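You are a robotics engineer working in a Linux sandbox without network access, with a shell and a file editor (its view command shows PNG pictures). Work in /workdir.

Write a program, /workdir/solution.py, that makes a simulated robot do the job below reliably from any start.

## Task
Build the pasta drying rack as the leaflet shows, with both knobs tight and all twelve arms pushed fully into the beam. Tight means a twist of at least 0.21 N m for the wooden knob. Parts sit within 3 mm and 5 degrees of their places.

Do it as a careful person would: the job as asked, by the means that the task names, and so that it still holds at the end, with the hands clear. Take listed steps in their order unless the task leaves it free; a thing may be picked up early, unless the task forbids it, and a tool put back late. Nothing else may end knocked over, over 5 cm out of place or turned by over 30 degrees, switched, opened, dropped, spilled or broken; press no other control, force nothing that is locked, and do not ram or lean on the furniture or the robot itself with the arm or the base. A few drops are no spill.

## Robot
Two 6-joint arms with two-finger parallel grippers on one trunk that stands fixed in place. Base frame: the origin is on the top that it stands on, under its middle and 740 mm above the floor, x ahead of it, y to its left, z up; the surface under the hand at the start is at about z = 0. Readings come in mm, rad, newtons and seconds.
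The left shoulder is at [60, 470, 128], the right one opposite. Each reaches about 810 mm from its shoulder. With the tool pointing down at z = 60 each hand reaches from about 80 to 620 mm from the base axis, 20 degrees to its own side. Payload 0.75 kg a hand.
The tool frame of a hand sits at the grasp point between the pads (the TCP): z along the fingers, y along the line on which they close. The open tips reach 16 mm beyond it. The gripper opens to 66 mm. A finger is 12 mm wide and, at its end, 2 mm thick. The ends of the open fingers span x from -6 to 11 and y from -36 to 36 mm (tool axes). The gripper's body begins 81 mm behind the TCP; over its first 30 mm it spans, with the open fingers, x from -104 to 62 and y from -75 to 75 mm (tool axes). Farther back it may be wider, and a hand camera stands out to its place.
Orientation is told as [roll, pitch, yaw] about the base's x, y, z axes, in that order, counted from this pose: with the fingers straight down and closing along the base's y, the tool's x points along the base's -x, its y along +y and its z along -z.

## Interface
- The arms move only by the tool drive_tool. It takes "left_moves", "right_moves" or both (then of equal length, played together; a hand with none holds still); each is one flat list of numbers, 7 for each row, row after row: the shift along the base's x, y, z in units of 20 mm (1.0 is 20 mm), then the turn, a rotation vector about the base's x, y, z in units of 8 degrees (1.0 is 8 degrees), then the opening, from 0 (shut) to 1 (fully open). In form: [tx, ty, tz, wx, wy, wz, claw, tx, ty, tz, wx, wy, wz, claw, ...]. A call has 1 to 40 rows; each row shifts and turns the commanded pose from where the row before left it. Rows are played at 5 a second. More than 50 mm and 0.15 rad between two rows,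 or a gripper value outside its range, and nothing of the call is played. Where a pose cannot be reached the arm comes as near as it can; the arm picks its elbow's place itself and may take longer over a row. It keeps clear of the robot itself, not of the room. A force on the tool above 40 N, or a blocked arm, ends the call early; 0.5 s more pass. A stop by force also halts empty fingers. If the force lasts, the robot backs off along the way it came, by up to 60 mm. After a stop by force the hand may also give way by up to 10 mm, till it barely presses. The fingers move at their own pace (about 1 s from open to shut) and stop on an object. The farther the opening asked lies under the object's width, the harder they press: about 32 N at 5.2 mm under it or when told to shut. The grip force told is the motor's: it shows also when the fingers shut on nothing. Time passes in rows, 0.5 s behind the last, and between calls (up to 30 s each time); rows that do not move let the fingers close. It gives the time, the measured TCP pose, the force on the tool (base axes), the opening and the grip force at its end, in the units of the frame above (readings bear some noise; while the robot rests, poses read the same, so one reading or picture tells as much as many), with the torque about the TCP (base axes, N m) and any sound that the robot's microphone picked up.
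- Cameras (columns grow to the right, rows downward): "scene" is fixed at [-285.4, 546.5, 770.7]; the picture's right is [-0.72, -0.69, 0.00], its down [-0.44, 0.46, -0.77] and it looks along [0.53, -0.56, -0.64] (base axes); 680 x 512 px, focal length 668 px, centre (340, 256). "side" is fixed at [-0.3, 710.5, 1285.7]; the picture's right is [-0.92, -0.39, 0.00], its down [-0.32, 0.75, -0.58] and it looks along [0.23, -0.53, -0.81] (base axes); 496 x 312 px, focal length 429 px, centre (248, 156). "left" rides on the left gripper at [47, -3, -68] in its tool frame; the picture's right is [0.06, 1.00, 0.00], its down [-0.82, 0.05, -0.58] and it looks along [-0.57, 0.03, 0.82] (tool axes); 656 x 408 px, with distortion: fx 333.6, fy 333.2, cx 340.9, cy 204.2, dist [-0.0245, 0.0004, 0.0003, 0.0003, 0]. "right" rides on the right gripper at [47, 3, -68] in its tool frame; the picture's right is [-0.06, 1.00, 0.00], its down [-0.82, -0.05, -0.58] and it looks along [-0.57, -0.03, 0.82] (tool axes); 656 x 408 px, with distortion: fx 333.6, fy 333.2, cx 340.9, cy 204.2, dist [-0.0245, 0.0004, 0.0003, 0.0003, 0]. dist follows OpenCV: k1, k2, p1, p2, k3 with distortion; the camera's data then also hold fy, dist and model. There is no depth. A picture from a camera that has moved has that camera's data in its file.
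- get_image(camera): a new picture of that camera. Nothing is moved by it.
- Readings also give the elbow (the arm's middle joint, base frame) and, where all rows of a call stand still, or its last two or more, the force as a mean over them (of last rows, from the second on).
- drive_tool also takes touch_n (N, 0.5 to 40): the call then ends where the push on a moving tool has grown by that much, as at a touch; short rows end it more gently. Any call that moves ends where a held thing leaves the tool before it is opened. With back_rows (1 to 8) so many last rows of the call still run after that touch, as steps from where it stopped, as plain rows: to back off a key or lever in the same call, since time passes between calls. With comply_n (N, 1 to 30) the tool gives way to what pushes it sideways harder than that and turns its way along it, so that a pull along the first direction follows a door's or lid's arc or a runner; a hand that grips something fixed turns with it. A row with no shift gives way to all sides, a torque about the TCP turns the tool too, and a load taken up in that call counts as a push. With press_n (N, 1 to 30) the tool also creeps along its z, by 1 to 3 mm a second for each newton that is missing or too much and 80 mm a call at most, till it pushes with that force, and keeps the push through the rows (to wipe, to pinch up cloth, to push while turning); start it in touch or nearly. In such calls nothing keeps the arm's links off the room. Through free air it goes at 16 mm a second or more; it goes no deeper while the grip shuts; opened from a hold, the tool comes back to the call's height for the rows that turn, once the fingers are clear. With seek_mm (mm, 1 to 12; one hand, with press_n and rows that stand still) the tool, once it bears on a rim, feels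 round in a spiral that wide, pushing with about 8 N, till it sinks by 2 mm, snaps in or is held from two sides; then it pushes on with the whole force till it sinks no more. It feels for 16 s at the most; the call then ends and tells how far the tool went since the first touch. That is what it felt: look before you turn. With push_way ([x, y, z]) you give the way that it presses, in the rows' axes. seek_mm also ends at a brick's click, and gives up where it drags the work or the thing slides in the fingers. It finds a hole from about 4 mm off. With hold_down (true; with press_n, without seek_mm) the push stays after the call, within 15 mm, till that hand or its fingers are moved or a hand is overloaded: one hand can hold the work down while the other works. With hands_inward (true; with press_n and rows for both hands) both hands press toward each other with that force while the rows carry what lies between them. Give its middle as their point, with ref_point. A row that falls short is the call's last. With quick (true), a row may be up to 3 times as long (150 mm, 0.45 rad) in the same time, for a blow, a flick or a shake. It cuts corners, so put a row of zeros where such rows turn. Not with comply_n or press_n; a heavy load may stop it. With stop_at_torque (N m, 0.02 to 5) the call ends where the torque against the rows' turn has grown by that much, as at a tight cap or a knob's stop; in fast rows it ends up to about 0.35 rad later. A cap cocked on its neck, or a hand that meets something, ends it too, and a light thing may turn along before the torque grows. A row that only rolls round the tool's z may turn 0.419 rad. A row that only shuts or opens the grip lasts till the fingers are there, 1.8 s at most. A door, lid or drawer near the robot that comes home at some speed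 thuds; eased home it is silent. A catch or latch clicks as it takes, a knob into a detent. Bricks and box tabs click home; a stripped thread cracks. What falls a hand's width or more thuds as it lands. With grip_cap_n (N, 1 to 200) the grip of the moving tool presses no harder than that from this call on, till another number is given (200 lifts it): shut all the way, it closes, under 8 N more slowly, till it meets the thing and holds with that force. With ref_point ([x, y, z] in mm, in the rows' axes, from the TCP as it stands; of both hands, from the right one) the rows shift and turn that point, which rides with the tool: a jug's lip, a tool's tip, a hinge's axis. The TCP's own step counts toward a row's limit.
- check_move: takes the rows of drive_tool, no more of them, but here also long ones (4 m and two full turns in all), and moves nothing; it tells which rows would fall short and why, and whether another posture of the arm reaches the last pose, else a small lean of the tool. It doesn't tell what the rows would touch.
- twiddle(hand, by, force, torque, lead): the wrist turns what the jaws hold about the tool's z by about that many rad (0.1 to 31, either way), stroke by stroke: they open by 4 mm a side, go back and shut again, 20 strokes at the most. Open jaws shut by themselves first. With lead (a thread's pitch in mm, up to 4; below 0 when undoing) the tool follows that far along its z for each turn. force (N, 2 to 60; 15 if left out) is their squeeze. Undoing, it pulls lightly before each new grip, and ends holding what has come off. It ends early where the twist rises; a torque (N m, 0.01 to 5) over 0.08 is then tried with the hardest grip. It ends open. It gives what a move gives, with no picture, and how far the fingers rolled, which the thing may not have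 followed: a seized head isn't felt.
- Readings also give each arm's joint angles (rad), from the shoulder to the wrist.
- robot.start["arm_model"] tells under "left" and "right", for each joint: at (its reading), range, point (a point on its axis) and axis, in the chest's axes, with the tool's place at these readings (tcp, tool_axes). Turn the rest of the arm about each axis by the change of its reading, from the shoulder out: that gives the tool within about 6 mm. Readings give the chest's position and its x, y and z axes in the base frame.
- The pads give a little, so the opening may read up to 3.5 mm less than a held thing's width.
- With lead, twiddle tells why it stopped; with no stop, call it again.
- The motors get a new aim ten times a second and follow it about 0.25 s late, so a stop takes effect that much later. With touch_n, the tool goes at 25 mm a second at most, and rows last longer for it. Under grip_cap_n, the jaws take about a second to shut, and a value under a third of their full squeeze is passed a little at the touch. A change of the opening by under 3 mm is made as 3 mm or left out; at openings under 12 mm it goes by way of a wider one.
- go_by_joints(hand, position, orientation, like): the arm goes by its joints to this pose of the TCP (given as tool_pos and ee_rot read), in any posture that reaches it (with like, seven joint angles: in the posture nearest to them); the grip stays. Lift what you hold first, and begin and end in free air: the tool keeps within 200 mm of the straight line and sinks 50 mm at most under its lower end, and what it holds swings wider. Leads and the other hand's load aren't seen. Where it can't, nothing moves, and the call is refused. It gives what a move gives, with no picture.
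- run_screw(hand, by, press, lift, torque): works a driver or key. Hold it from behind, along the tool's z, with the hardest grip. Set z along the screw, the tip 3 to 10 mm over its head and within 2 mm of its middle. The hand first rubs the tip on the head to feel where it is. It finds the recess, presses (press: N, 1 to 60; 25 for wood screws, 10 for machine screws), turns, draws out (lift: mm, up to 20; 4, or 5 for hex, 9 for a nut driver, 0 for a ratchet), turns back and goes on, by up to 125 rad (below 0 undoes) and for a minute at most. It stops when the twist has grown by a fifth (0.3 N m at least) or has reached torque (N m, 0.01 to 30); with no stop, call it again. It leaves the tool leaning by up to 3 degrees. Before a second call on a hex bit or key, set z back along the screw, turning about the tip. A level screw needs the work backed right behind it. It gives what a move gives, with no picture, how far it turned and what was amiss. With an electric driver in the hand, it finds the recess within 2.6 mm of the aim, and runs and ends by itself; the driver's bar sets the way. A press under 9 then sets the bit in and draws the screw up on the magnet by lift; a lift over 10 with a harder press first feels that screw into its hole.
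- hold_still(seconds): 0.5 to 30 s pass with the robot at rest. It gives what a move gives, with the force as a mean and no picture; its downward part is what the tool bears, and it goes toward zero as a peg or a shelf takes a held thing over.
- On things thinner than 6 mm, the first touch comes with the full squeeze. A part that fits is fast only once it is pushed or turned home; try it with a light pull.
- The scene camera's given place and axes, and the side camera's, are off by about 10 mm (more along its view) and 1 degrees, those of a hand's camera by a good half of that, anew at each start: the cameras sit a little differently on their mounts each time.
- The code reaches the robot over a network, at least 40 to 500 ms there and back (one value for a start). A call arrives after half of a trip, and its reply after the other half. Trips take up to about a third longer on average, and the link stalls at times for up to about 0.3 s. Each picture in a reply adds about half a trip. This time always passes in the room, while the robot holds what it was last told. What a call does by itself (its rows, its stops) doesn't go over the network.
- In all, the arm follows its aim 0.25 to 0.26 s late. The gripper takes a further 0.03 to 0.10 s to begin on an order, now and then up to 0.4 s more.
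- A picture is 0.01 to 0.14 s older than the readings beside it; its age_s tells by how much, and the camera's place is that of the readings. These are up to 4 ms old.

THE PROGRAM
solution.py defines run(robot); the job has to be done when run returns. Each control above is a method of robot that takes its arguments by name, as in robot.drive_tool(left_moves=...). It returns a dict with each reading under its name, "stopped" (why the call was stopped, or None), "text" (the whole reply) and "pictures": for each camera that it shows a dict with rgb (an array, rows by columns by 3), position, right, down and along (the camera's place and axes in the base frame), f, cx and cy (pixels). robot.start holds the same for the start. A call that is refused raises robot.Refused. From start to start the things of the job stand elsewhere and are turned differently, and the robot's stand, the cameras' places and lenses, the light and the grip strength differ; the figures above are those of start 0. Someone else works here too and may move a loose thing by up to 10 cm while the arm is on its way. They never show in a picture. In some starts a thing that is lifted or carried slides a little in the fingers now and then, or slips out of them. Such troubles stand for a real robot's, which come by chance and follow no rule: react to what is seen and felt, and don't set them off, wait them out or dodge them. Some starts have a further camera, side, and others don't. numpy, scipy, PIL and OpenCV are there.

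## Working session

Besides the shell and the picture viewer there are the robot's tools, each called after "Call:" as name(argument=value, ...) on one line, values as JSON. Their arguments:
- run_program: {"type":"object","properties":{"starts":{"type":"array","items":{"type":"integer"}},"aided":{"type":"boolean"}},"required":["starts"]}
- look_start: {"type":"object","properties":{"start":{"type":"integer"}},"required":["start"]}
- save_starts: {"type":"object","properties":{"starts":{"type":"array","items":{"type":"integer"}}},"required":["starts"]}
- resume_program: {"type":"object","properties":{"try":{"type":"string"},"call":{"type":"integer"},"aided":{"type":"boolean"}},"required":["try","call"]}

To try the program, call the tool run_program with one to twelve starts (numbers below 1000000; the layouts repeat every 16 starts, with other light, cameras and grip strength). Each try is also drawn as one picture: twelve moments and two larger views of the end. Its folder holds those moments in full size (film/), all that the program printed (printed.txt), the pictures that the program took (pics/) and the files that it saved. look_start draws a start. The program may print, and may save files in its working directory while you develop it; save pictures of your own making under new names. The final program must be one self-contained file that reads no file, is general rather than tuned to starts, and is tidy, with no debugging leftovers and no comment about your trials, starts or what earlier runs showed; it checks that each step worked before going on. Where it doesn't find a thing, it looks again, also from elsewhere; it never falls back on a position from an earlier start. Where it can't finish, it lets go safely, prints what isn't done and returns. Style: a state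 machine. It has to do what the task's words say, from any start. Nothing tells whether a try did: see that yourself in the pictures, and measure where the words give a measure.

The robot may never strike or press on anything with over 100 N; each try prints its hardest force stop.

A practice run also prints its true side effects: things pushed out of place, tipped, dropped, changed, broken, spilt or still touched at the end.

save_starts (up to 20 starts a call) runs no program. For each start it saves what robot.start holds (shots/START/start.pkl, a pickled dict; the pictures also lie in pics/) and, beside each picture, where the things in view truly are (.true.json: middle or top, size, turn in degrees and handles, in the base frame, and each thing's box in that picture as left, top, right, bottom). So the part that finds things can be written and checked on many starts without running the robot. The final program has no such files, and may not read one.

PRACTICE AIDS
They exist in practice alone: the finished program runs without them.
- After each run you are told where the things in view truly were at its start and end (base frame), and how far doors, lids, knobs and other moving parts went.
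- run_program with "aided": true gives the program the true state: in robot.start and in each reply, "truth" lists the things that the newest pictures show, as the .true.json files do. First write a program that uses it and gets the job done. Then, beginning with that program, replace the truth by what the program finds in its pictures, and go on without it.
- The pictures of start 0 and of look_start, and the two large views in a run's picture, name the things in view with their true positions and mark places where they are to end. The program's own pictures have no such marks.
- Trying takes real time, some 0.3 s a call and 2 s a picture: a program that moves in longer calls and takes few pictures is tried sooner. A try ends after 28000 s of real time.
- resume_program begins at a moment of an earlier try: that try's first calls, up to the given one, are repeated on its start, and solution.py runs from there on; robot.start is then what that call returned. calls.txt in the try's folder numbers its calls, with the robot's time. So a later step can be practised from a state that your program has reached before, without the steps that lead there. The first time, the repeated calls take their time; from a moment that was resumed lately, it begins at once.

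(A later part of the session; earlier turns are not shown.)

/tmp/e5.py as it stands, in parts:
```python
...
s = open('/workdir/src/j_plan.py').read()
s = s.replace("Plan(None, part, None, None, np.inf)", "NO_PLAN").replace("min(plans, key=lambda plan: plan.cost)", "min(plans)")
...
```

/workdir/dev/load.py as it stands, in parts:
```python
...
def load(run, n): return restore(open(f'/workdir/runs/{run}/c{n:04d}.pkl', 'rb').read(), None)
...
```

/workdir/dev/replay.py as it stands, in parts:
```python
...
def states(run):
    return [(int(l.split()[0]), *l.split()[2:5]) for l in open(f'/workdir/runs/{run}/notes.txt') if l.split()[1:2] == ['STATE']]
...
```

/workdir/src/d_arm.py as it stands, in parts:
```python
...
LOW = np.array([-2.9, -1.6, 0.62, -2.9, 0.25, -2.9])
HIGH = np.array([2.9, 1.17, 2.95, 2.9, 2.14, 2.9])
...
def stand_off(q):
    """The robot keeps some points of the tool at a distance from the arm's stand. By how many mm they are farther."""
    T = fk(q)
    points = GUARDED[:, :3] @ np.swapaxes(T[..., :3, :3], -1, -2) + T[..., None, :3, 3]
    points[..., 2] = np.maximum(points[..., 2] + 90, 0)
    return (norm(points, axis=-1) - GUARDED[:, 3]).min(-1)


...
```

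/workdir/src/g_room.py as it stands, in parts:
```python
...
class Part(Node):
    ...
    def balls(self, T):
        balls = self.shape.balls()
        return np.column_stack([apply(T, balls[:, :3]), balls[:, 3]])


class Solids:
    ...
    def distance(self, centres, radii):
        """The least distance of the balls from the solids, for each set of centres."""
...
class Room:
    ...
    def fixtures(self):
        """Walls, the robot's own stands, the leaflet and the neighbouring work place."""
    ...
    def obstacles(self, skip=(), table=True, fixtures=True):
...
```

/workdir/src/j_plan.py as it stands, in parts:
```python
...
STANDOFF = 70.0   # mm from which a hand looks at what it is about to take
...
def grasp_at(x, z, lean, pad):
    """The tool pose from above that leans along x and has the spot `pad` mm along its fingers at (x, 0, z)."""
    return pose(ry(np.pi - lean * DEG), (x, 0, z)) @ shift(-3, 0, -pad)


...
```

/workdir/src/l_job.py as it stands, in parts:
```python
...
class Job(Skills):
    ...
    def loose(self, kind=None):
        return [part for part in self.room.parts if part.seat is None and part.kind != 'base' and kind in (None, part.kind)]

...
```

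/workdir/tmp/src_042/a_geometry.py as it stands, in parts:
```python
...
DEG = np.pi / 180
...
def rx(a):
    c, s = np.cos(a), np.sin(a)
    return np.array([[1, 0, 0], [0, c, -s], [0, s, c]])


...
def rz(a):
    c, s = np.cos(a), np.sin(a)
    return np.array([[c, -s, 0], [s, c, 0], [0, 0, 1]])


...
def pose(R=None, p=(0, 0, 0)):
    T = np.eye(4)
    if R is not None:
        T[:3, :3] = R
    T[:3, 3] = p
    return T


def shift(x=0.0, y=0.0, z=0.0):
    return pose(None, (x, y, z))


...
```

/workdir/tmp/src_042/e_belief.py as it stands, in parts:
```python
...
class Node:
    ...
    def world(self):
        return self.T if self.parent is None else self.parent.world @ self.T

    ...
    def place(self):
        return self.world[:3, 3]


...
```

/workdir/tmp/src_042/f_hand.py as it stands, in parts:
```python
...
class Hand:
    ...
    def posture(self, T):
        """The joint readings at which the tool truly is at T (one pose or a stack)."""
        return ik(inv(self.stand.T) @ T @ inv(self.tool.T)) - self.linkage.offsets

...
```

```bash
cd /workdir && cat src/k_skills.py
```

```text
from j_plan import *  # dev


# ---------------------------------------------------------------- taking, laying down and fitting parts

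PLAY = {'foot': spread(0.25, 0.2), 'post': spread(0.2, 0.6), 'beam': spread((2, 2, 0.3), 0.6), 'knob': spread(0.5, 1),
        'arm': spread(0.3, (0.3, 0.4, 1.8))}   # of a part in its seat, at the face that has entered
TIGHT = 0.21    # N m
STROKE = 2.7    # rad that the wrist turns to either side
FREE_RUN = 37   # rad that a knob surely turns before it meets the beam


class Skills(Body):
    """What the hands can do with a part."""

    misses = 0   # how often in a row a part was not where the fingers sought it

    def rest(self, hand):
        if travel(hand.q, hand.home) > 80:
            self.go(hand, hand.home)

    def look(self, hand, doubted=None):
        """Takes in all that the hand's camera shows. A held part may have slid, and the doubted one may have moved.

        Gives for each part whether it is there, or None where the picture can't tell."""
        room, sight = self.room, self.photograph(hand.name)
        loads = [each.load for each in room.hands if each.load is not None]
        root = room.base if doubted is not None and doubted.seat else doubted
        near = [part for part in room.parts if part not in loads + [doubted] and norm(part.place - hand.camera.place) < 330]
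        riding = [part for part in near if root is room.base and (part is root or part.parent is not None)]
        found = sight.follow_all([part for part in near if part not in riding])
        if doubted is not None:
            found[doubted] = sight.follow(doubted, (root, flat(root.world, 5, 3) + propped(root.world) * (root.kind not in ('knob', 'base'))))
        found.update(sight.follow_all(riding))
        for load in loads:
            found[load] = sight.follow(load, (load, turned(spread((5, 0.2, 3), (0.3, 5, 0.3)), load.T[:3, :3])))
        return found

    def confirm(self, hand, part):
        """Makes sure of a part before the fingers. Less proof will do for one that was just looked for anew."""
        needed = np.multiply((0.78, 0.4) if part.kind in ('arm', 'knob') else (0.66, 0.22), 0.85 ** self.misses)
        if not (self.look(hand, part)[part] and part.fit.proven(*needed)):
            self.lose(part, f'the {part.kind} is not where it was')

    def lose(self, part, why):
        self.misses += 1
        if part.seat is None:
            self.room.forget(part)
        raise Trouble(why)

    def clasp(self, hand, part, grasp):
        """Closes the fingers on a part."""
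        near = grasp @ shift(z=-30)
        self.room.shunned.append(part.world @ grasp)
        hand.opening, hand.width = OPEN, 26 if part.kind == 'beam' and abs(grasp[2, 1]) > 0.7 else WIDTHS[part.kind]
        self.go(hand, hand.posture(part.world @ grasp @ shift(z=-STANDOFF)))
        self.confirm(hand, part)
        hand.opening = hand.width + 18
        self.glide(hand, part.world @ near)
        self.settle(hand, part.world @ near, 3.0)
        self.confirm(hand, part)
        self.glide(hand, part.world @ grasp @ shift(z=-2), 0.25)
        self.confirm(hand, part)
        if self.settle(hand, part.world @ grasp, 1.5) > 4:
            self.lose(part, f'something keeps the fingers from the {part.kind}')
        self.squeeze(hand, part)
        self.room.shunned.pop()
        self.misses = 0

    def holds(self, hand):
        return -5 < hand.gap - hand.width < 3

    def squeeze(self, hand, part):
        self.grip(hand, 0)
        if not self.holds(hand):
            raise Trouble(f'the fingers did not close on the {part.kind}')

    def draw_back(self, hand):
        """Takes the fingers off whatever they are near."""
        if self.room.obstacles(fixtures=False).distance(*hand.balls(hand.q[None], hand.gap)) < 12:
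            self.grip(hand, min(hand.gap + 14, OPEN) if hand.opening == 0 else hand.opening)
            self.glide(hand, hand.tool.world @ shift(z=-45), 0.25)

    def hold(self, plan):
        """Closes the fingers on a part, which then rides with them."""
        hand, part = plan.hand, plan.part
        self.clasp(hand, part, plan.approach)
        off = between(plan.approach, inv(part.world) @ hand.tool.world) * [1, 0, 1, 0, 1, 0]
        T, hand.origin = inv(plan.grasp @ step(off)), part.world
        self.belief.reset(part, T, turned(spread((1, 0.3, 1), (0.5, 1, 0.5)), T[:3, :3]), hand.tool)
        hand.load = part

    def take(self, plan):
        self.rest(self.room.other(plan.hand))
        self.hold(plan)
        self.glide(plan.hand, shift(z=60) @ plan.hand.tool.world)

    def drag(self, plan):
        """Slides the rack over the table by one of its posts, till its base is at the plan's goal."""
        hand, post, base = plan.hand, plan.part, self.room.base
        self.clasp(hand, post, plan.grasp)
        held = inv(base.world) @ hand.tool.world
        for _ in range(30):
            miss = between(base.world, plan.goal) * [1, 1, 0, 0, 0, 1]
            length = np.hypot(norm(miss[:2]), 110 * miss[5])
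            note('  drag', six(miss), six(between(base.world @ held, hand.tool.world)))  # dev
            if length < 7:
                break
            hand.course = hand.q
            self.press(hand, base.world @ step(miss * min(1, 20 / length)) @ held, 3 * base.world[:3, :3] @ miss[:3] / length,
                       speed=0.25)
            moved = between(base.world @ shift(*held[:3, 3]), hand.tool.world @ pose(held[:3, :3].T)) * [1, 1, 0, 0, 0, 1]
            base.T = base.T @ shift(*held[:3, 3]) @ step(moved) @ shift(*-held[:3, 3])
            self.belief.loosen(base, flat(base.T, 2, 2))
            self.look(hand, base)
        self.ease(hand)
        self.grip(hand, OPEN)
        self.glide(hand, hand.tool.world @ shift(z=-STANDOFF))
        self.belief.loosen(base, flat(base.T, 2, 2))
        self.look(hand, base)

    def lay_down(self, hand, spot):
        part = hand.load
        self.go(hand, hand.posture(shift(z=55) @ spot @ inv(part.T)))
        self.look(hand)
        self.glide(hand, shift(z=10) @ spot @ inv(part.T))
        self.settle(hand, shift(z=1) @ spot @ inv(part.T), 2.0, tries=3)
        self.grip(hand, hand.width + 18)
        off = between(shift(*spot[:3, 3]), part.world @ pose(spot[:3, :3].T)) * [1, 1, 0, 0, 0, 1]
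        T = shift(*spot[:3, 3]) @ step(off) @ pose(spot[:3, :3])
        self.belief.reset(part, T, flat(T, 2, 1.5) + FIT_NOISE)
        hand.load = None
        self.glide(hand, hand.tool.world @ shift(z=-STANDOFF))
        self.look(hand, part)

    def unsettle(self):
        """The rack has been touched: it may have slid a little, and what stands on its base may have swayed."""
        base = self.room.base
        self.belief.loosen(base, flat(base.T, 0.7, 0.3))
        wobbly = [post for post in self.room.all('post') if post.parent is base]
        for post in wobbly:
            self.belief.loosen(post, about(shift(-100), spread(0.05, 0.5)))
        for beam in self.room.all('beam'):
            if beam.parent is base:
                self.belief.loosen(beam, spread((1.5, 1.5, 0.1), (0.3, 0.1, 0.8)) if wobbly
                                   else about(shift(z=-BEAM_Z), spread((0.4, 0.3, 0.6), (0.9, 0.15, 0.6))))
            for arm in self.room.all('arm'):
                if arm.parent is beam:
                    self.belief.loosen(arm, about(shift(-66), spread((0.2, 0.01, 0.01), (0.01, 0.05, 0.7))))

    def clamp(self):
        """With both knobs tight, the posts and the beam sway as one."""
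        beam, = self.room.all('beam')
        for post in self.room.all('post'):
            self.belief.reset(post, inv(beam.seat.T) @ post.seat.T, about(shift(100), spread((0.1, 0.4, 0.4), (1.5, 0.2, 0.2))), beam)

    def watch(self, entry):
        """Makes sure that the load is still held and that the rack is where it was."""
        views = [self.look(hand, entry.holder) for hand in entry.eyes[::-1]]
        note('  seen', six(entry.offset()))  # dev
        for part in (entry.part, entry.holder):
            seen = [view.get(part) for view in views]
            if False in seen and True not in seen:
                raise Trouble(f'the {part.kind} is not where it should be')
        if not self.holds(entry.hand):
            raise Trouble(f'the {entry.part.kind} has slipped from the fingers')

    def bear(self, entry, place, tilt=(0, 0, 0), force=(0, 0, 0), speed=0.12):
        self.press(entry.hand, entry.tool(place, tilt), entry.push(force), entry.point, speed)
        note('  bear', np.round(place, 1), tilt, force, six(entry.offset()))  # dev

    def face_sidelong(self, hand, point, distance, swerve=0.0, **options):
        way = rz(swerve) @ unit((point - hand.stand.place) * [1, 1, 0]) - 0.5 * EZ
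        hand.opening = OPEN
        return self.face(hand, point, distance, way=way, **options)

    def call_helper(self, entry):
        """Brings the other hand to where it sees a seat from the side."""
        hand, helper = entry.hand, self.room.other(entry.hand)
        postures = [hand.posture(entry.tool(*each[:2])) for each in entry.steps]
        point, distance = (entry.mouth[:3, 3] + 20 * EZ, 230) if entry.part.kind == 'arm' else (entry.mouth[:3, 3], 160)
        if self.face_sidelong(helper, point, distance, beside=postures):
            entry.eyes.append(helper)
        self.watch(entry)

    def enter(self, entry):
        """Leads the held part into the mouth of its seat. Backs out and gives False if it doesn't go in."""
        hand, (place, tilt, _) = entry.hand, entry.steps[0]
        self.glide(hand, entry.tool(place, tilt), 0.3)
        self.watch(entry)
        self.settle(hand, entry.tool(place, tilt), 1.5, entry.point, tries=2)
        entry.untouched = entry.mouth
        for each in entry.steps[1:]:
            self.bear(entry, *each)
            if abs(each[1][1]) < 1 and entry.offset()[2] < -4.5:
                break
        self.unsettle()
        self.watch(entry)
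        offset = entry.offset()
        note('ENTER', entry.part.kind, six(offset))  # dev
        entered = offset[2] < -1.5 and norm(offset[:2]) < 2.5 - offset[2] and norm(offset[3:5]) < 4 * DEG
        slide = {'arm': self.slide_in, 'post': self.slide_home, 'beam': self.slide_home}.get(entry.part.kind)
        if entered and (slide is None or slide(entry)):
            return True
        self.bear(entry, (*entry.offset()[:2], place[2] + 3 + entry.yielded), speed=0.12)
        self.unsettle()
        self.watch(entry)
        return False

    def slide_home(self, entry):
        """Pushes the held part on into its seat, harder where it sticks. Gives whether it is deep enough to be let go."""
        force, offset = 1.0, entry.offset()
        while force <= 5:
            self.bear(entry, (*offset[:2], max(offset[2] - 4, -entry.depth - 1)), force=(0, 0, -force), speed=0.15)
            before, offset = offset, entry.offset()
            if offset[2] < -entry.depth - 4 or norm(offset[:2]) > 5:
                break
            if before[2] - offset[2] < 1.5:
                force += 4
        self.unsettle()
        self.watch(entry)
        note('SHORT', entry.offset()[2] + entry.depth)  # dev
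        return -entry.offset()[2] > (14 if entry.part.kind == 'post' else 5)

    def slide_in(self, entry):
        """Slides a held arm on to the bottom of its hole, and gives whether it is deep enough to be let go.

        Where it binds the rack gives way, and then it is jiggled."""
        depth, bound = -entry.offset()[2], False
        for _ in range(10):
            z = max(entry.yielded - 3, 0) - np.clip(entry.depth + 2, depth + 2, depth + 5)
            way = [(-1.5, 0, z), (0, 1.5, z), (1, 0, z), (0, -1.5, z)] * int(bound) + [(-0.3, 0, z)]
            self.move(entry.hand, [entry.hand.posture(entry.tool(place)) for place in way], 0.12, entry.push(-EZ), entry.point)
            self.unsettle()
            self.watch(entry)
            gain, depth = -entry.offset()[2] - depth, -entry.offset()[2]
            note('  slide', bound, 'yielded %.1f depth %.1f' % (-between(entry.untouched, entry.mouth)[2], depth))  # dev
            if not 1 < depth < entry.depth + 8:
                return False
            if gain < 1 and depth > entry.depth - (4 if bound else 2):
                break
            bound = gain < 2.5
        return depth > entry.depth / 2

    def screw(self, hand, seat, free):
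        """Turns a gripped knob down its stud, stroke by stroke, till it is tight. It runs free for `free` rad."""
        borne = []
        for _ in range(14):
            self.ease(hand, force=-3 * EZ)
            quick = min(free, STROKE - hand.q[5])
            if quick > 0:
                self.roll(hand, quick)
                free -= quick
            borne.append(self.tighten(hand))
            note('TWIST', np.array(borne))  # dev
            if max(borne) > TIGHT * (1.3 if np.sum(np.array(borne) > 0.8 * TIGHT) < 3 else 1.03):
                seat.tight = True
                return
            self.ease(hand, force=-EZ)
            self.grip(hand, WIDTHS['knob'] + 16)
            self.belief.reset(seat.part, seat.T @ shift(z=free / 5), spread((0.7, 0.7, 3), 1), self.room.all('beam')[0])
            hand.load = None
            self.roll(hand, -STROKE - hand.q[5])
            self.regrip(hand, seat)
        raise Trouble('the knob does not get tight')

    def regrip(self, hand, seat):
        beam, = self.room.all('beam')
        self.unsettle()
        self.look(hand, beam)
        self.settle(hand, pose(frame(-EZ, hand.tool.world[:3, 1]), apply(beam.world @ seat.T, 9 * EZ)), 1.2, tries=3)
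        self.squeeze(hand, seat.part)

    def screw_on(self, hand, seat):
        """Takes up a knob that is only part way down its stud, and tightens it."""
        posture = hand.posture(pose(ry(np.pi), seat.part.place + 36 * EZ))
        posture[5], hand.width, hand.opening = -STROKE, WIDTHS['knob'], WIDTHS['knob'] + 16
        self.go(hand, posture)
        self.regrip(hand, seat)
        self.screw(hand, seat, 0)
        self.let_go(hand, seat)

    def tighten(self, hand):
        """Ends a stroke in small steps, till the knob is well tight or the fingers slip. Gives the greatest twist."""
        most, twist, tries = 0.0, 0.0, 14
        while hand.q[5] < STROKE - 0.1 and most < 1.35 * TIGHT and twist > most - 0.12 and tries:
            snug = twist > 0.55 * TIGHT
            self.roll(hand, 0.035 if snug else 0.22, 0.02 if snug else 0.12)
            twist, tries = hand.twist, tries - snug
            most = max(most, twist)
            note('  twist %.2f %.2f' % (hand.twist, hand.torque[2]))  # dev
        return most

    def let_go(self, hand, seat):
        """Leaves a part to its holder and draws the hand back."""
        self.ease(hand)
        self.grip(hand, WIDTHS[seat.kind] + 14)
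        self.expect(seat)
        hand.load = None
        self.glide(hand, hand.tool.world @ shift(z=-24 if seat.kind == 'knob' else -40))

    def expect(self, seat, short=0.0, doubt=0.0):
        """Takes a part to be about so many mm short of the bottom of its seat."""
        way = np.concatenate([seat.T[:3, :3].T @ seat.way, np.zeros(3)])
        covariance = PLAY[seat.kind] + doubt ** 2 * (np.outer(way, way) + spread(0.1, 0.05 if seat.kind == 'arm' else 0.4))
        self.belief.reset(seat.part, shift(*-short * seat.way) @ seat.rest, about(seat.face, covariance),
                          self.room.all(seat.holder)[0])

    def readings(self, seat):
        """By how many mm a part is short of its seat or askew in it, from each of a few views that show it."""
        part, holder, way = seat.part, self.room.all(seat.holder)[0], seat.T[:3, :3].T @ seat.way
        for turn, swerve in enumerate((0, 0.5, -0.5, 0.2)):
            self.expect(seat, turn // 2 * 0.4 * seat.depth, 4)
            if seat.kind == 'arm':
                hand = seat.hand
                self.rest(self.room.other(hand))
                hand.opening = OPEN
                self.face(hand, apply(part.world, 20 * EX), 190, way=ry(swerve) @ -EZ, marks=apply(part.world, [85 * EX, -75 * EX]))
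            else:
                hand = seat.hand if turn % 2 else self.room.other(seat.hand)
                if turn:
                    self.rest(self.room.other(hand))
                self.face_sidelong(hand, (part.world @ seat.face)[:3, 3] + 15 * EZ, 160, swerve)
            self.unsettle()
            seen = self.look(hand, holder).get(part)
            off = between(seat.rest @ seat.face, part.T @ seat.face)
            doubt = np.sqrt(way @ self.belief.predict(holder, part)[1][:3, :3] @ way)
            note('CHECK', part.kind, seen, six(off), 'short %.1f +- %.1f' % (-off[:3] @ way, doubt), seen and 'p%.2f e%.2f' % (part.fit.proof, min(part.fit.ends, default=9)))  # dev
            if seen and part.fit.proven(0.6):
                sure = doubt < 1.2 and (seat.kind != 'arm' or part.fit.proven(0.7, 0.5))
                yield max(-off[:3] @ way, 40 * norm(np.cross(way, off[3:]))) if sure else seat.depth

    def poke(self, plan, seat):
        """Pushes a part down to the bottom of its seat."""
        hand, holder, clear = plan.hand, self.room.all(seat.holder)[0], 22 + STUD * (seat.kind == 'post')

        def tool(above):
            return shift(z=above) @ holder.world @ seat.T @ plan.grasp

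        self.go(hand, hand.posture(tool(clear + 20)))
        self.look(hand, holder)
        self.grip(hand, 14)
        self.settle(hand, tool(clear), 1.5, tries=3)
        self.press(hand, tool(0), -12 * EZ, FINGERTIPS, 0.08)
        self.press(hand, tool(22), speed=0.2)
        self.glide(hand, tool(clear + 20))

    def slide_on(self, hand, seat):
        """Takes hold of an arm that is only part way in its hole, and slides it home."""
        plan = Plan(hand, seat.part, seat.grasp, seat.T, 0)
        self.hold(plan)
        entry = Entry(self.room, plan, seat, *ENTRIES['arm'][2])
        self.call_helper(entry)
        entry.untouched = entry.mouth
        self.slide_in(entry)
        self.let_go(hand, seat)
```

```bash
cd /workdir && cat src/l_job.py src/i_motion.py
```

```text
from k_skills import *  # dev


# ---------------------------------------------------------------- the job

BIG = ('base', 'beam', 'post', 'foot')
SPOTS = ((170, -250, 0), (340, -530, 0), (600, -540, 0), (330, 0, 0), (380, 220, 0), (600, 220, 0), (130, 130, 0))
PATIENCE = 8   # troubles with one part before the job is given up


class Job(Skills):
    """The state machine. Each state is a method that gives the name of the next one."""

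    def __init__(self, robot):
        super().__init__(robot)
        self.planner, self.seats, self.rng = Planner(self.room), seats(), np.random.default_rng(0)
        self.state, self.seat, self.plan, self.entry, self.inspected = 'survey', self.seats[0], None, None, False

    def run(self):
        while self.state is not None:
            note('checkpoint', self)  # dev
            note('STATE', self.state, self.seat.kind, self.seats.index(self.seat))  # dev
            try:
                self.state = getattr(self, self.state)()
            except Trouble as trouble:
                note('TROUBLE', trouble)  # dev
                self.seat.troubles.append(str(trouble))
                self.state = 'recover' if len(self.seat.troubles) < PATIENCE else 'finish'

    # -- helpers

    def view(self, hand, point, distance, **options):
        """Takes in all that shows round a point of the table. Between them, the SPOTS cover all of it."""
        if self.face(hand, np.array(point, float), distance, **options):
            sight = self.photograph(hand.name)
            sight.follow_fingers(hand)
            sight.follow_all(self.room.parts)
            sight.discover(COUNTS, tumbled=bool(self.seat.troubles))

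    def loose(self, kind=None):
        return [part for part in self.room.parts if part.seat is None and part.kind != 'base' and kind in (None, part.kind)]

    def in_the_way(self, keep_free):
        solids = Solids(keep_free)
        return [part for part in self.loose() for balls in [part.balls(part.world)]
                if solids.distance(balls[:, :3], balls[:, 3]) < 10]

    def park(self, part):
        self.seat.detours += 1
        if self.seat.detours > PATIENCE:
            raise Trouble(f'the {part.kind} cannot be laid where it should')
        seat = next(seat for seat in self.seats if seat.kind == part.kind and not seat.part)
        self.plan = min(self.planner.aside(part, rest, seat) for rest in self.planner.rests(part))
        if not self.plan:
            self.room.forget(part)
            raise Trouble(f'no hand can take the {part.kind}')
        return 'set_aside'

    def free(self, hand):
        """Empties a hand without dropping anything, and takes it off what it touches."""
        part = hand.load
        if part is not None:
            self.grip(hand, 0)
        if part is None:
            self.draw_back(hand)
        elif part.seat is not None:
            self.let_go(hand, part.seat)
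        elif hand.gap > hand.width - 5:
            holder = self.room.all(self.seat.holder)[0].world
            entering = part.kind == 'arm' and norm(part.place - (holder @ self.seat.T)[:3, 3]) < 50
            self.glide(hand, shift(*(holder[:3, :3] @ self.seat.way * -25 if entering else 35 * EZ)) @ hand.tool.world, 0.2)
            self.lay_down(hand, hand.origin)
        else:
            self.room.forget(part)
            hand.load = None
            self.draw_back(hand)

    def find_rack(self, hand):
        """Makes sure of where the rack stands, however it may have been pushed."""
        base = self.room.base
        for _ in range(4):
            hand.opening = OPEN
            self.face(hand, base.place, 330, way=self.rng.normal((0, -0.6 * hand.side, -1), 0.2))
            sight = self.photograph(hand.name)
            if sight.follow(base, (base, flat(base.T, 8, 4))) or sight.follow(base, (base, flat(base.T, 40, 10))):
                self.unsettle()
                sight.follow_all([part for part in self.room.parts if part is not base])
                return
        raise Trouble('the base of the rack is nowhere to be seen')

    def push_home(self):
        plan = self.planner.poking(self.seat)
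        if not plan:
            raise Trouble(f'no hand can push the {self.seat.kind} home')
        if plan.hand is not self.seat.hand:
            self.rest(self.seat.hand)
        self.poke(plan, self.seat)

    # -- states

    def survey(self):
        room, pictures = self.room, self.robot.start['pictures']
        scene = Sight(room, 'scene', pictures['scene'])
        scene.find_leaflet()
        scene.discover(BIG)
        scene.find_walls()
        for hand in room.hands[::-1]:
            Sight(room, hand.name, pictures[hand.name]).follow_fingers(hand)
            hand.opening = 30
            self.view(hand, (330, -80 + 70 * hand.side, 0), 310)
            hand.opening = OPEN
            self.view(hand, (330, -60 + 100 * hand.side, 0), 280, unlike=hand.q)
            for spot in SPOTS:
                if hand.side * spot[1] > 0:
                    self.view(hand, spot, 350)
            self.rest(hand)
        scene.find_walls()
        room.find_trays()
        room.hints[:0] = [(kind, [spot]) for kind in COUNTS for spot in SPOTS]
        note('FOUND', [len(room.all(k)) for k in COUNTS], room.back_wall, room.right_wall)  # dev
        return 'choose'

    def search(self):
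        """Looks for a missing part at the next place that promises it."""
        _, marks = self.room.hints.pop()
        spot = np.mean(marks, 0)
        hand = self.room.hands[int(spot[1] < self.rng.uniform(-150, 50))]
        self.rest(self.room.other(hand))
        hand.opening = OPEN
        self.view(hand, spot, self.rng.uniform(260, 400), way=self.rng.normal(-EZ, 0.15), unlike=hand.q, marks=marks)
        return 'choose'

    def choose(self):
        """Decides what to do next for the first seat that isn't done."""
        room = self.room
        if all(seat.done for seat in self.seats):
            return 'finish' if self.inspected else 'inspect'
        self.seat = seat = next(seat for seat in self.seats if not seat.done)
        room.hints = [(kind, spot) for kind, spot in room.hints if room.missing(kind)]
        if room.hints:
            return 'search'
        if seat.part is not None:
            return 'check'
        for kind in ('base', seat.kind):
            if room.missing(kind) and not self.loose(kind):
                room.hints += [(kind, [spot]) for spot in SPOTS]
                raise Trouble(f'a part is nowhere to be seen: {kind}')
        if seat.kind == 'foot':
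            for part in self.in_the_way([(SHAPES['foot'], room.base.world @ seat.T)]):
                return self.park(part)
        if seat.kind == 'beam' and not self.planner.rack_is_handy():
            for part in self.in_the_way(each for T in self.planner.course('beam') for each in rack_at(T)):
                return self.park(part)
            return 'shift_rack'
        self.plan = min(self.planner.direct(part, seat) for part in self.loose(seat.kind))
        if not self.plan:
            return self.park(self.rng.choice(self.loose(seat.kind)))
        return 'fetch'

    def shift_rack(self):
        plan = self.planner.dragging(WORK_PLACE)
        if not plan:
            raise Trouble('no hand can move the rack')
        self.rest(self.room.other(plan.hand))
        self.drag(plan)
        return 'choose'

    def set_aside(self):
        self.take(self.plan)
        self.lay_down(self.plan.hand, self.plan.goal)
        return 'choose'

    def fetch(self):
        self.take(self.plan)
        return 'insert'

    def insert(self):
        seat, plan = self.seat, self.plan
        entries = self.planner.entries(plan, seat)
        if not entries:
            raise Trouble(f'the {seat.kind} cannot be led in with this grasp')
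        self.go(plan.hand, plan.hand.posture(entries[0].hover))
        self.call_helper(entries[0])
        for attempt in range(4):
            self.entry = entries[attempt // 2 % len(entries)]
            self.entry.eyes = entries[0].eyes
            if self.enter(self.entry):
                seat.part, seat.hand, seat.grasp = plan.part, plan.hand, inv(seat.T) @ plan.goal @ plan.grasp
                seat.mends, plan.part.seat = 0, seat
                return 'fasten'
        raise Trouble(f'the {seat.kind} does not go in')

    def fasten(self):
        entry, seat, self.inspected = self.entry, self.seat, False
        if seat.kind == 'knob':
            self.bear(entry, (*entry.offset()[:2], -4), force=(0, 0, -2))
            self.screw(seat.hand, seat, FREE_RUN)
        self.let_go(seat.hand, seat)
        if seat.kind == 'foot':
            self.push_home()
        return 'check'

    def check(self):
        seat, error, limit = self.seat, None, min(2.0 + 0.3 * self.seat.mends, 2.9)
        for error in self.readings(seat):
            if error < limit:
                break
        if error is None:
            self.room.forget(seat.part)
            seat.part, seat.tight = None, False
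            raise Trouble(f'the {seat.kind} is not in its seat')
        if error > limit or (seat.kind == 'knob' and not seat.tight):
            return 'mend'
        seat.done = True
        self.expect(seat)
        if seat.kind == 'knob' and all(each.done for each in self.seats if each.kind == 'knob'):
            self.clamp()
        return 'choose'

    def mend(self):
        seat, self.inspected = self.seat, False
        seat.mends += 1
        if seat.mends % 4 == 0:
            raise Trouble(f'the {seat.kind} does not go home')
        self.rest(self.room.other(seat.hand))
        if seat.kind == 'knob':
            self.screw_on(seat.hand, seat)
        elif seat.kind == 'arm':
            self.slide_on(seat.hand, seat)
        else:
            self.push_home()
        return 'check'

    def inspect(self):
        """Has every arm checked once more, since work on one may have shaken another."""
        for seat in self.seats:
            seat.done = seat.kind != 'arm'
        self.inspected = True
        return 'choose'

    def recover(self):
        hands = sorted(self.room.hands, key=lambda hand: hand.load is not None)
        for hand in hands:
            self.free(hand)
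            self.rest(hand)
        if not self.room.missing('base'):
            self.find_rack(self.room.hands[1 - len(self.seat.troubles) // 2 % 2])
        return 'choose'

    def finish(self):
        """Leaves the hands empty and clear, and tells what isn't done."""
        for hand in sorted(self.room.hands, key=lambda hand: hand.load is not None) * 2:
            try:
                self.free(hand)
                self.rest(hand)
            except Trouble as trouble:
                print(f'The {hand.name} hand is not clear yet: {trouble}.')
        undone = [seat.kind for seat in self.seats if not seat.done]
        if undone:
            counts = ', '.join(f'{undone.count(kind)} x {kind}' for kind in dict.fromkeys(undone))
            print(f'Given up, since {self.seat.troubles[-1]}. Not fitted: {counts}.')
        else:
            print('The rack is built.')


def run(robot):
    Job(robot).run()
from h_sight import *  # dev


# ---------------------------------------------------------------- moving and looking

BEST_RAY = unit([0, -0.2, 1])   # where in its picture a hand camera sees past the fingers best


def frame(z, y):
    """The orientation with this z axis and a y axis near the given one."""
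    z = unit(z)
    x = unit(np.cross(y, z))
    return np.array([x, np.cross(z, x), z]).T


class Body:
    """The robot's controls, kept in step with what is known of the room."""

    def __init__(self, robot):
        self.robot, self.room = robot, Room(robot.start)
        self.belief = self.room.belief

    def call(self, control, **arguments):
        try:
            reply = getattr(self.robot, control)(**arguments)
        except self.robot.Refused as refusal:
            raise Trouble(f'{control} was refused: {refusal}')
        for hand in self.room.hands:
            hand.read(reply)
        return reply

    def drive(self, rows):
        """Plays the rows of one hand, or equally many of both."""
        for first in range(0, max(map(len, rows.values())), 40):
            reply = self.call('drive_tool', **{f'{hand.name}_moves': sum(rows[hand][first:first + 40], []) for hand in rows})
            if reply['stopped'] or 'out of reach' in reply['text']:
                for hand in rows:
                    hand.forget_aim()
                raise Trouble(reply['stopped'] or 'a move fell short')

    def steer(self, aims, speed):
        """Leads one hand, or both in step, through their aims."""
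        least = max(len(hand.rows(aims[hand], speed, 3)) for hand in aims) if len(aims) > 1 else 0
        self.drive({hand: hand.rows(aims[hand], speed, least) for hand in aims})

    def move(self, hand, path, speed=1.0, force=None, point=(0, 0, 0)):
        before = hand.q
        self.steer({hand: hand.aims(path, force, point)}, speed)
        if force is None:
            note('  residual', hand.name, (hand.aim - hand.q - sag(hand.q) - hand.way * play(hand.q)) / DEG, hand.way, hand.q)  # dev
            hand.learn_aim(before)

    def ease(self, *hands, force=(0, 0, 0)):
        self.steer({hand: hand.easing(force) for hand in hands}, 0.25)

    def go(self, hand, goal):
        """Takes the arm to a posture, round all obstacles."""
        path = self.room.route(hand, goal)
        if not path:
            raise Trouble(f'no free way for the {hand.name} arm')
        self.move(hand, path)

    def glide(self, hand, T, speed=0.4):
        """Takes the tool straight to a pose."""
        path = hand.line(hand.tool.world, T)
        if np.abs(np.diff(np.vstack([hand.q, path]), axis=0)).max() > 1:
            raise Trouble(f'the {hand.name} wrist cannot follow')
        self.move(hand, path[1:], speed)

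    def press(self, hand, T, force=(0, 0, 0), point=(0, 0, 0), speed=0.12):
        """Steers the tool to a pose while it may be in touch with something, to bear on that with the force."""
        self.move(hand, hand.line(hand.pose_at(hand.course), T)[1:], speed, force, point)

    def settle(self, hand, T, tolerance=1.0, point=(0, 0, 0), tries=5):
        """Corrects the tool's pose till a point that rides with it is within the tolerance. Gives what is left."""
        for left in range(tries, -1, -1):
            miss = between(hand.tool.world @ shift(*point), T @ shift(*point))
            error = max(norm(miss[:3]), 60 * norm(miss[3:]))
            note('settle', hand, miss, T)  # dev
            if error < tolerance or not left:
                return error
            self.move(hand, [hand.posture(T)], 0.3)

    def roll(self, hand, angle, pace=0.4):
        """Turns the wrist alone."""
        count = int(abs(angle) / pace) + 1
        turn = fk(hand.aim)[:3, 2] * angle / count
        hand.aim, hand.course = (q + angle * np.eye(6)[5] for q in (hand.aim, hand.course))
        self.drive({hand: [hand.row(turn=turn)] * count})

    def grip(self, hand, opening):
        hand.opening = opening
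        self.drive({hand: [hand.row()]})

    def photograph(self, name):
        return Sight(self.room, name, self.robot.get_image(camera=name)['pictures'][name])

    def face(self, hand, point, distance, **options):
        """Points the hand's camera at a point, if it can."""
        postures = self.vantages(hand, point, distance, **options)
        for _ in range(3):
            if len(postures):
                path = self.room.route(hand, postures[0])
                if path:
                    self.move(hand, path)
                    return True
                postures = postures[travel(postures, postures[0]) > 300]
        return False

    def vantages(self, hand, point, distance, way=-EZ, unlike=None, beside=(), marks=()):
        """Free postures, the best first, from which the camera sees the point and the marks, looking about along `way`.

        The wrist is turned `unlike` it is in that posture, and the other arm has room for the postures `beside`."""
        rng = np.random.default_rng(1)
        ways = np.array([unit(way + rng.normal(0, scatter, 3)) for scatter in np.linspace(0, 0.6, 900)])
        ranges = distance * (1 + 0.7 * rng.uniform(size=len(ways)) ** 3)
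        mount = inv(hand.camera.T @ pose(frame(BEST_RAY, EY)))
        q = hand.posture(np.array([pose(frame(d, rng.normal(size=3)), point - r * d) for d, r in zip(ways, ranges)]) @ mount)
        able = leeway(q) > 0.05
        q, ways, ranges = q[able], ways[able], ranges[able]
        cost = travel(q, hand.q) / 2500 + 1.5 * norm(ways - unit(way), axis=1) ** 2 + ranges / distance
        if unlike is not None:
            cost += np.maximum(0, 1.2 - np.abs(q - unlike)[:, 5])
        cameras = hand.pose_at(q) @ hand.camera.T
        for mark in marks:
            x, y, z = np.einsum('nij,ni->jn', cameras[:, :3, :3], mark - cameras[:, :3, 3])
            cost += 0.8 * ((np.abs(y) > 0.54 * z) | (np.abs(x) > 0.28 * z) & (y > -0.28 * z))   # cut off, or behind a finger
        solids = self.room.obstacles([hand.load]).arm(self.room.other(hand), beside)
        cost += 1.5 * (solids.distance(point - np.linspace(40, ranges, 30).T[..., None] * ways[:, None], 8.0) < 0)
        good = solids.distance(*hand.balls(q, OPEN)) > MARGIN + 10
        return q[good][np.argsort(cost[good])]
```

```bash
cd /workdir && cat src/f_hand.py; cat dev/up.py dev/build.py
```

```text
from e_belief import *  # dev


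# ---------------------------------------------------------------- the hands

OPEN = 66.0                                                   # the widest gap between the fingers
LEVERS = np.array([520, 520, 430, 200, 220, 120])              # mm that the hand sweeps per radian of each joint
STIFFNESS = np.array([43, 265, 227, 10, 37, 10.4]) * 1000     # N mm per radian
SLACK = spread(0.7, 0.2)                                       # what the model of an arm leaves unexplained


class Trouble(Exception):
    """A step did not go as it should."""


def travel(a, b):
    return norm((a - b) * LEVERS, axis=-1)


def sag(q):
    """How far each joint's aim has to lead it to bear the arm's weight."""
    L = links(q)
    axes, origins = np.einsum('...jab,jb->...ja', L[..., :3, :3], AXES), L[..., :3, 3]
    gripper = origins[..., 5:, :] + 90 * L[..., 5:, :3, 0]
    moments = np.cross(axes, gripper - origins)[..., 2]
    moments[..., 1] += 0.8 * np.cross(axes[..., 1, :], origins[..., 2, :])[..., 2]
    return moments * [0, 0.5, 0.5, 1.2, 0.6, 0] * DEG / 300


def play(q):
    """How far friction lets each joint trail its aim. The shoulder's grows with its load."""
    return np.array([0.17, 0.33, 0.38, 0.15, 0.18, 0.22]) * DEG + np.abs(sag(q)) * [0, 0.5, 0, 0, 0, 0]


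ARM_BALLS = {1: [(0, 0, z, 32) for z in range(120, 271, 50)] + [(30, 0, 300, 50), (0, 30, 300, 26), (0, -30, 300, 26)],
             2: [(0, 0, 0, 62)] + [(x, 0, 0, 55) for x in range(60, 301, 60)],
             4: [(45, 0, 0, 46)]}
BODY_BALLS = [(0, -35, -98, 33), (0, 0, -110, 40), (0, 35, -98, 33), (53, 0, -76, 16), (32, 0, -88, 14),
              (-50, 0, -122, 24), (-82, 0, -110, 35)]
FINGER_BALLS = [(1, 1.5, 13, 3), (6, 1.5, 13, 3), (0, 3.5, 6, 4.5), (7, 3.5, 6, 4.5), (-2, 5.5, -3, 6), (7, 5.5, -3, 6),
                (-4, 9, -15, 8.5), (7, 9, -15, 8.5), (-7, 13, -30, 12), (6, 13, -30, 12), (0, 18, -55, 23), (0, 22, -85, 25)]


class Hand:
    """One arm with its gripper and camera: its readings, its estimated pose and the rows that move it."""

    def __init__(self, name, belief, start):
        self.name, self.belief = name, belief
        self.side = 1 if name == 'left' else -1
        self.stand = belief.add(Node(shift(60, 470 * self.side, 128)), spread((5, 5, 3), 0.4))
        self.linkage = belief.add(Linkage(self.stand), np.diag(np.square(np.array([1.2, 0.6, 0.6, 2.5, 1.8, 2.2]) * DEG)))
        self.tool = belief.add(Node(np.eye(4), self.linkage), SLACK)
        self.read(start)
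        mount = inv(self.tool.world) @ View(start['pictures'][name]).given
        self.camera = belief.add(Node(mount, self.tool), spread((3.5, 3.5, 6), 0.45))
        self.opening, self.width = OPEN, 0.0   # the gap asked for, and the width of what is gripped
        self.load, self.origin = None, None    # the part that rides with the tool, and where it lay
        self.forget_aim()
        self.samples += 8

    @property
    def q(self):
        return self.linkage.q

    @property
    def home(self):
        """The posture in which the arm is out of the other's way."""
        return np.array([0.25 if self.side > 0 else 0.1, -0.45, 1.75, 0, 1.6, 0])

    def read(self, reply):
        def reading(key):
            return np.array(reply[f'{self.name}_{key}'], float)

        q = reading('joint angles')[[0, 1, 3, 4, 5, 6]] * [-self.side, 1, 1, -self.side, 1, -self.side]
        told = pose(Rotation.from_euler('xyz', reading('ee_rot')).as_matrix() @ ry(np.pi),
                    reading('tool_pos') - (60, 470 * self.side, 128))
        weights = np.array([1, 1, 1, 200, 200, 200]) / 300
        J = weights[:, None] * jacobian(q)
        q = q + np.linalg.solve(J.T @ J + np.eye(6), J.T @ (weights * between(fk(q), told)))
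        moved = travel(q, self.q)
        if moved > 1.2:
            keep = 0.85 * np.exp(-moved / 500)
            self.tool.T = step(keep * between(np.eye(4), self.tool.T))
            self.belief.fade(self.tool, keep, SLACK)
        else:
            self.belief.fade(self.tool, 0.98, SLACK)
        self.linkage.read(q)
        self.gap, self.force, self.torque = float(reading('finger_gap')), reading('ft_force'), reading('torque')

    def posture(self, T):
        """The joint readings at which the tool truly is at T (one pose or a stack)."""
        return ik(inv(self.stand.T) @ T @ inv(self.tool.T)) - self.linkage.offsets

    def pose_at(self, q):
        return self.stand.T @ fk(q + self.linkage.offsets) @ self.tool.T

    def line(self, A, B):
        """Postures along the straight way between two tool poses."""
        xi = between(A, B)
        count = int(max(norm(xi[:3]) / 10, norm(xi[3:]) / 0.05)) + 2
        return self.posture(np.array([A @ step(t * xi) for t in np.linspace(0, 1, count)]))

    def balls(self, q, gap, extra=()):
        """Centres, for each of a stack of postures, and radii of balls that fill arm, gripper and fingers."""
        L = self.stand.T @ links(q + self.linkage.offsets)
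        fingers = [(x, s * (gap / 2 + y), z, r) for x, y, z, r in FINGER_BALLS for s in (-1, 1)]
        groups = [(L[:, j], np.array(balls, float)) for j, balls in ARM_BALLS.items()]
        groups.append((L[:, 5] @ FLANGE @ self.tool.T, np.array(BODY_BALLS + fingers + list(extra))))
        centres = [balls[:, :3] @ np.swapaxes(T[:, :3, :3], 1, 2) + T[:, None, :3, 3] for T, balls in groups]
        return np.concatenate(centres, 1), np.concatenate([balls[:, 3] for _, balls in groups])

    def forget_aim(self):
        """The robot has set its aim to about where the arm stands."""
        self.aim, self.course = self.q + sag(self.q), self.q.copy()
        self.way, self.push, self.samples = np.zeros(6), np.zeros(6), np.full(6, 0.3)

    def learn_aim(self, before):
        """Where the joints come to rest after a move through free air tells what the robot's aim truly is."""
        telling = (np.abs(self.q - before) * LEVERS > 4) & (np.abs(self.way) == 1)
        self.samples = np.minimum(self.samples + telling, 25)
        self.aim = self.aim - telling * (self.aim - self.q - sag(self.q) - self.way * play(self.q)) / self.samples

    def leads(self, q, force, point=(0, 0, 0)):
        """How far each joint's aim has to lead it for a point of the tool to exert the force."""
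        pull = self.pose_at(q)[:3, :3].T @ force
        return jacobian(q + self.linkage.offsets).T @ np.concatenate([pull, np.cross(point, pull)]) / STIFFNESS

    @property
    def twist(self):
        """The torque (N m) exerted about the fingers' axis: the mean of what the wrist's lag and its motor tell."""
        lag = (self.aim - self.q - play(self.q))[5]
        return (lag * STIFFNESS[5] / 1000 - self.torque @ self.tool.world[:3, 2]) / 2

    def aims(self, path, force=None, point=(0, 0, 0)):
        """The aims that lead the arm through these postures, ahead of its sag and friction.

        In free air they start from where the arm truly is. With a force, to be exerted at a point of the tool by
        the end, they carry on the course of the aims before, from which a touch may have kept the arm."""
        corners = [self.q if force is None and not self.push.any() else self.course, *np.clip(path, LOW - 0.04, HIGH + 0.03)]
        fine = np.concatenate([np.linspace(a, b, int(travel(a, b) / 5) + 2 + 6 // len(path))[1:]
                               for a, b in zip(corners, corners[1:])])
        bias = self.aim - corners[0] - sag(corners[0]) - self.way * play(corners[0]) - self.push
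        push = np.zeros(6) if force is None else self.leads(fine[-1], force, point)
        aims, last = [self.aim], corners[0]
        for q, trail, lead in zip(fine, play(fine), sag(fine) + np.linspace(self.push, push, len(fine) + 1)[1:]):
            self.way = np.clip(self.way + (q - last) * LEVERS / 0.8, -1, 1)
            bias = bias * np.exp(-travel(q, last) / 300)
            aims.append(q + lead + self.way * trail + bias)
            last = q
        self.aim, self.course, self.push = aims[-1], fine[-1], push
        return np.array(aims)

    def easing(self, force=(0, 0, 0)):
        """The aims that take all push but this force off the arm where it stands."""
        self.course, self.way, self.push = self.q.copy(), np.zeros(6), self.leads(self.q, force)
        aims = np.linspace(self.aim, self.q + sag(self.q) + self.push, 8)
        self.aim = aims[-1]
        return aims

    def rows(self, aims, speed, least=0):
        """Rows for drive_tool that go through these aims, `least` of them or more."""
        T = fk(aims)
        turns = np.arccos(np.clip((np.einsum('nij,nij->n', T[1:, :3, :3], T[:-1, :3, :3]) - 1) / 2, -1, 1))
        effort = np.max([norm(np.diff(T[:, :3, 3], axis=0), axis=1) / 46, turns / 0.138,
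                         np.abs(np.diff(aims, axis=0)).max(1) / 0.22], 0)
        done = np.concatenate([[0], np.cumsum(effort + 1e-9)])
        count = max(int(done[-1] / speed) + 1, least - 2)
        single = count == 1 and done[-1] < 0.3 and not least
        paces = np.array([1] if single else [0.5] + [1] * (count - 1) + [0.5, 0.15])
        marks = np.concatenate([[0], np.cumsum(paces)]) * done[-1] / paces.sum()
        T = fk(np.array([np.interp(marks, done, aim) for aim in aims.T]).T)
        return [self.row(B[:3, 3] - A[:3, 3], rvec(B[:3, :3] @ A[:3, :3].T)) for A, B in zip(T, T[1:])]

    def row(self, move=(0, 0, 0), turn=(0, 0, 0)):
        return [float(v) for v in (*np.divide(move, 20), *np.divide(turn, 8 * DEG), self.opening / OPEN)]
from replay import *
def upgrade(job):
    room = job.room
    if room.trays and isinstance(room.trays[0], np.ndarray):
        poses, room.trays, parts = room.trays, [], room.parts
        room.parts = [Part('arm', T, None) for T in poses]; room.find_trays(); room.parts = parts
    room.hints = []; room.glimpses = []
    return job
"""build.py final | build.py MAIN.py [checkpoint]"""
import sys, glob, re, base64
def source(dev):
    text = '\n\n'.join(open(f).read() for f in sorted(glob.glob('/workdir/src/[a-z]_*.py')))
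    lines = [l for l in text.split('\n') if not (l.endswith('# dev') and (not dev or l.startswith('from ')))]
    imports = sorted({l for l in lines if re.match(r'(import|from) ', l)}, key=lambda l: (l.startswith('from'), l))
    body = re.sub(r'\n{4,}', '\n\n\n', '\n'.join(l for l in lines if l not in imports)).strip('\n')
    return open('/workdir/src/head.txt').read() + '\n'.join(imports) + '\n\n\n' + body + '\n'
if __name__ == '__main__':
    if sys.argv[1] == 'final': text = source(False)
    else:
        text = source(True) + open('/workdir/dev/harness.py').read() + open(sys.argv[1]).read()
        if len(sys.argv) > 2:
            text += '\nRESUME_AT = %d\nRESUME = %r\n' % (int(re.findall(r'c(\d+)\.pkl', sys.argv[2])[0]), base64.b85encode(open(sys.argv[2], 'rb').read()))
        else: text += '\nRESUME_AT = 0\nRESUME = None\n'
    compile(text, 'solution.py', 'exec')
    open('/workdir/solution.py', 'w').write(text); print(len(text.split('\n')), 'lines')
```

```bash
cd /workdir/dev && cat > t47.py <<'EOF'
from up import *
from itertools import product
for run, n in (('042_start42', 959), ('042_start40', 1027)):
    st = [s for s in states(run) if s[0] <= n and s[1] in ('fetch', 'set_aside')][-1]
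    job = load(run, st[0]); job.room.shunned = []
    part = min(job.loose('arm'), key=lambda p: p.place[0]); hand = job.room.hands[1]
    print(run, part.place.round(), part.world[:3, 0].round(2), hand.stand.place.round())
    rows = []
    for flip, off, lean, cant, yaw in product((0, 1), (-75, -45, -20, 0, 20, 35), (-35, -20, 0, 20, 35), (0, -15, 15, -30, 30, -45, 45), (0, 1)):
        g = pose(rz(flip * np.pi)) @ pose(rx(cant * DEG)) @ grasp_at(20 + off, 0, lean, 13) @ pose(rz(yaw * np.pi))
        T = part.world @ g
        q, a = hand.posture(T), hand.posture(T @ shift(z=-STANDOFF))
        lim = lambda q: np.minimum(q - LOW, HIGH - q)
        s1 = job.room.fixtures(); s2 = job.room.obstacles([part], table=False, fixtures=False)
        rows.append((flip, yaw, off, lean, cant, lim(q).min(), lim(q).argmin(), lim(a).min(), lim(a).argmin(), stand_off(q), stand_off(a), s1.distance(*hand.balls(q[None], 28))[0], s1.distance(*hand.balls(a[None], 28))[0], s2.distance(*hand.balls(q[None], 28))[0]))
    R = np.array(rows)
    ok = (R[:, 5] > 0) & (R[:, 7] > 0)
    print('joint ok', ok.sum(), 'of', len(R), 'standoff ok', (ok & (R[:, 9] > 0) & (R[:, 10] > 0)).sum(), 'fix ok', (ok & (R[:, 11] > 0) & (R[:, 12] > 4)).sum())
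    S = R[ok]; S = S[np.argsort(-np.minimum(S[:, 9], S[:, 10]))][:14]
    np.set_printoptions(suppress=True, linewidth=200, precision=2)
    print(S)
EOF
PYTHONPATH=. python3 t47.py
```

```text
Traceback (most recent call last):
  File "/workdir/dev/t47.py", line 1, in <module>
    from up import *
  File "/workdir/dev/up.py", line 1, in <module>
    from replay import *
  File "/workdir/dev/replay.py", line 2, in <module>
    from load import *
  File "/workdir/dev/load.py", line 5, in <module>
    exec(compile(build.source(True) + open('/workdir/dev/harness.py').read(), 'src', 'exec'), globals())
    ~~~~^^^^^^^^^^^^^^^^^^^^^^^^^^^^^^^^^^^^^^^^^^^^^^^^^^^^^^^^^^^^^^^^^^^^^^^^^^^^^^^^^^^^^^^^^^^^^^^^
  File "src", line 2, in <module>
    import sys, os, re
    ^^^^^^^^^^
ModuleNotFoundError: No module named 'cv2'
```

```bash
cd /workdir; echo $PYTHONPATH; python3 dev/t47.py
```

```text
042_start42 [ 203. -567.   19.] [ 0.06  1.   -0.  ] [  60. -468.  127.]
joint ok 688 of 840 standoff ok 282 fix ok 220
[[   1.      0.     35.    -35.    -45.      0.45    4.      0.22    4.     55.78  118.04 -128.59 -171.25   -7.9 ]
 [   1.      1.     35.    -35.    -45.      0.45    4.      0.22    4.     55.6   117.92 -127.99 -170.66   -6.89]
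 [   0.      1.    -75.     35.     45.      0.45    4.      0.22    4.     54.24  116.84 -123.84 -166.5    -8.65]
 [   0.      0.    -75.     35.     45.      0.44    4.      0.22    4.     54.08  116.75 -123.24 -165.91   -8.53]
 [   1.      0.     35.    -35.    -30.      0.59    4.      0.36    4.     51.85  107.24 -126.3  -168.2    -1.18]
 [   1.      0.     35.    -20.    -45.      0.55    4.      0.32    4.     51.65  109.08 -102.15 -129.02   -8.65]
 [   1.      1.     35.    -35.    -30.      0.59    4.      0.36    4.     51.53  107.02 -125.7  -167.61   -1.8 ]
 [   1.      1.     35.    -20.    -45.      0.55    4.      0.32    4.     51.26  108.81  -80.44 -107.31   -8.45]
 [   1.      0.     35.    -35.      0.      0.7     2.      0.57    4.     51.09   88.05 -120.78 -160.85    3.78]
 [   1.      1.     35.    -35.      0.      0.08    5.      0.11    5.     50.48   87.54 -120.18 -160.25    9.48]
 [   1.      0.     35.    -35.     15.      0.63    2.      0.62    4.     50.37   81.34 -117.93 -157.05    3.83]
 [   1.      0.     35.    -35.    -15.      0.71    4.      0.48    4.     50.24   96.94 -123.64 -164.66    3.74]
 [   1.      1.     35.    -35.    -15.      0.36    5.      0.37    5.     49.77   96.58 -123.04 -164.06    5.3 ]
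 [   0.      1.    -75.     35.     30.      0.59    4.      0.36    4.     49.63  105.51 -121.5  -163.41   -1.99]]
042_start40 [ 204. -536.   16.] [ 0.06  1.   -0.04] [  62. -475.  128.]
joint ok 666 of 840 standoff ok 135 fix ok 188
[[   1.      1.     35.    -35.    -45.      0.56    4.      0.33    4.     30.22   91.22 -133.09 -174.1    12.81]
 [   1.      0.     35.    -35.    -45.      0.56    4.      0.33    4.     30.22   91.22 -133.07 -174.08    6.94]
 [   1.      0.     35.    -20.    -45.      0.63    4.      0.4     4.     29.2    86.14 -109.16 -134.15    6.37]
 [   1.      1.     35.    -20.    -45.      0.63    4.      0.4     4.     29.19   86.13  -84.79 -109.78   11.83]
 [   0.      0.    -75.     35.     45.      0.55    4.      0.33    4.     28.97   90.3  -128.25 -169.26    7.78]
 [   0.      1.    -75.     35.     45.      0.55    4.      0.33    4.     28.97   90.3  -128.22 -169.24    1.92]
 [   1.      0.     35.      0.    -45.      0.71    2.      0.49    4.     27.04   74.66  -72.93  -74.11   -0.74]
 [   1.      1.     35.      0.    -45.      0.71    2.      0.49    4.     27.02   74.65  -24.43  -25.61   -0.55]
 [   0.      1.    -75.     20.     45.      0.63    4.      0.4     4.     26.78   84.33 -103.57 -128.56    0.67]
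 [   0.      0.    -75.     20.     45.      0.63    4.      0.4     4.     26.77   84.33  -79.2  -104.19    6.27]
 [   1.      0.     35.    -35.    -30.      0.7     4.      0.46    4.     25.77   79.26 -129.86 -169.8     6.79]
 [   1.      1.     35.    -35.    -30.      0.65    5.      0.46    4.     25.77   79.26 -129.88 -169.82   12.67]
 [   1.      0.     35.    -20.    -30.      0.68    2.      0.56    4.     24.32   72.24 -107.55 -131.31    6.17]
 [   1.      1.     35.    -20.    -30.      0.68    2.      0.56    4.     24.3    72.23  -81.09 -104.85   12.24]]
```

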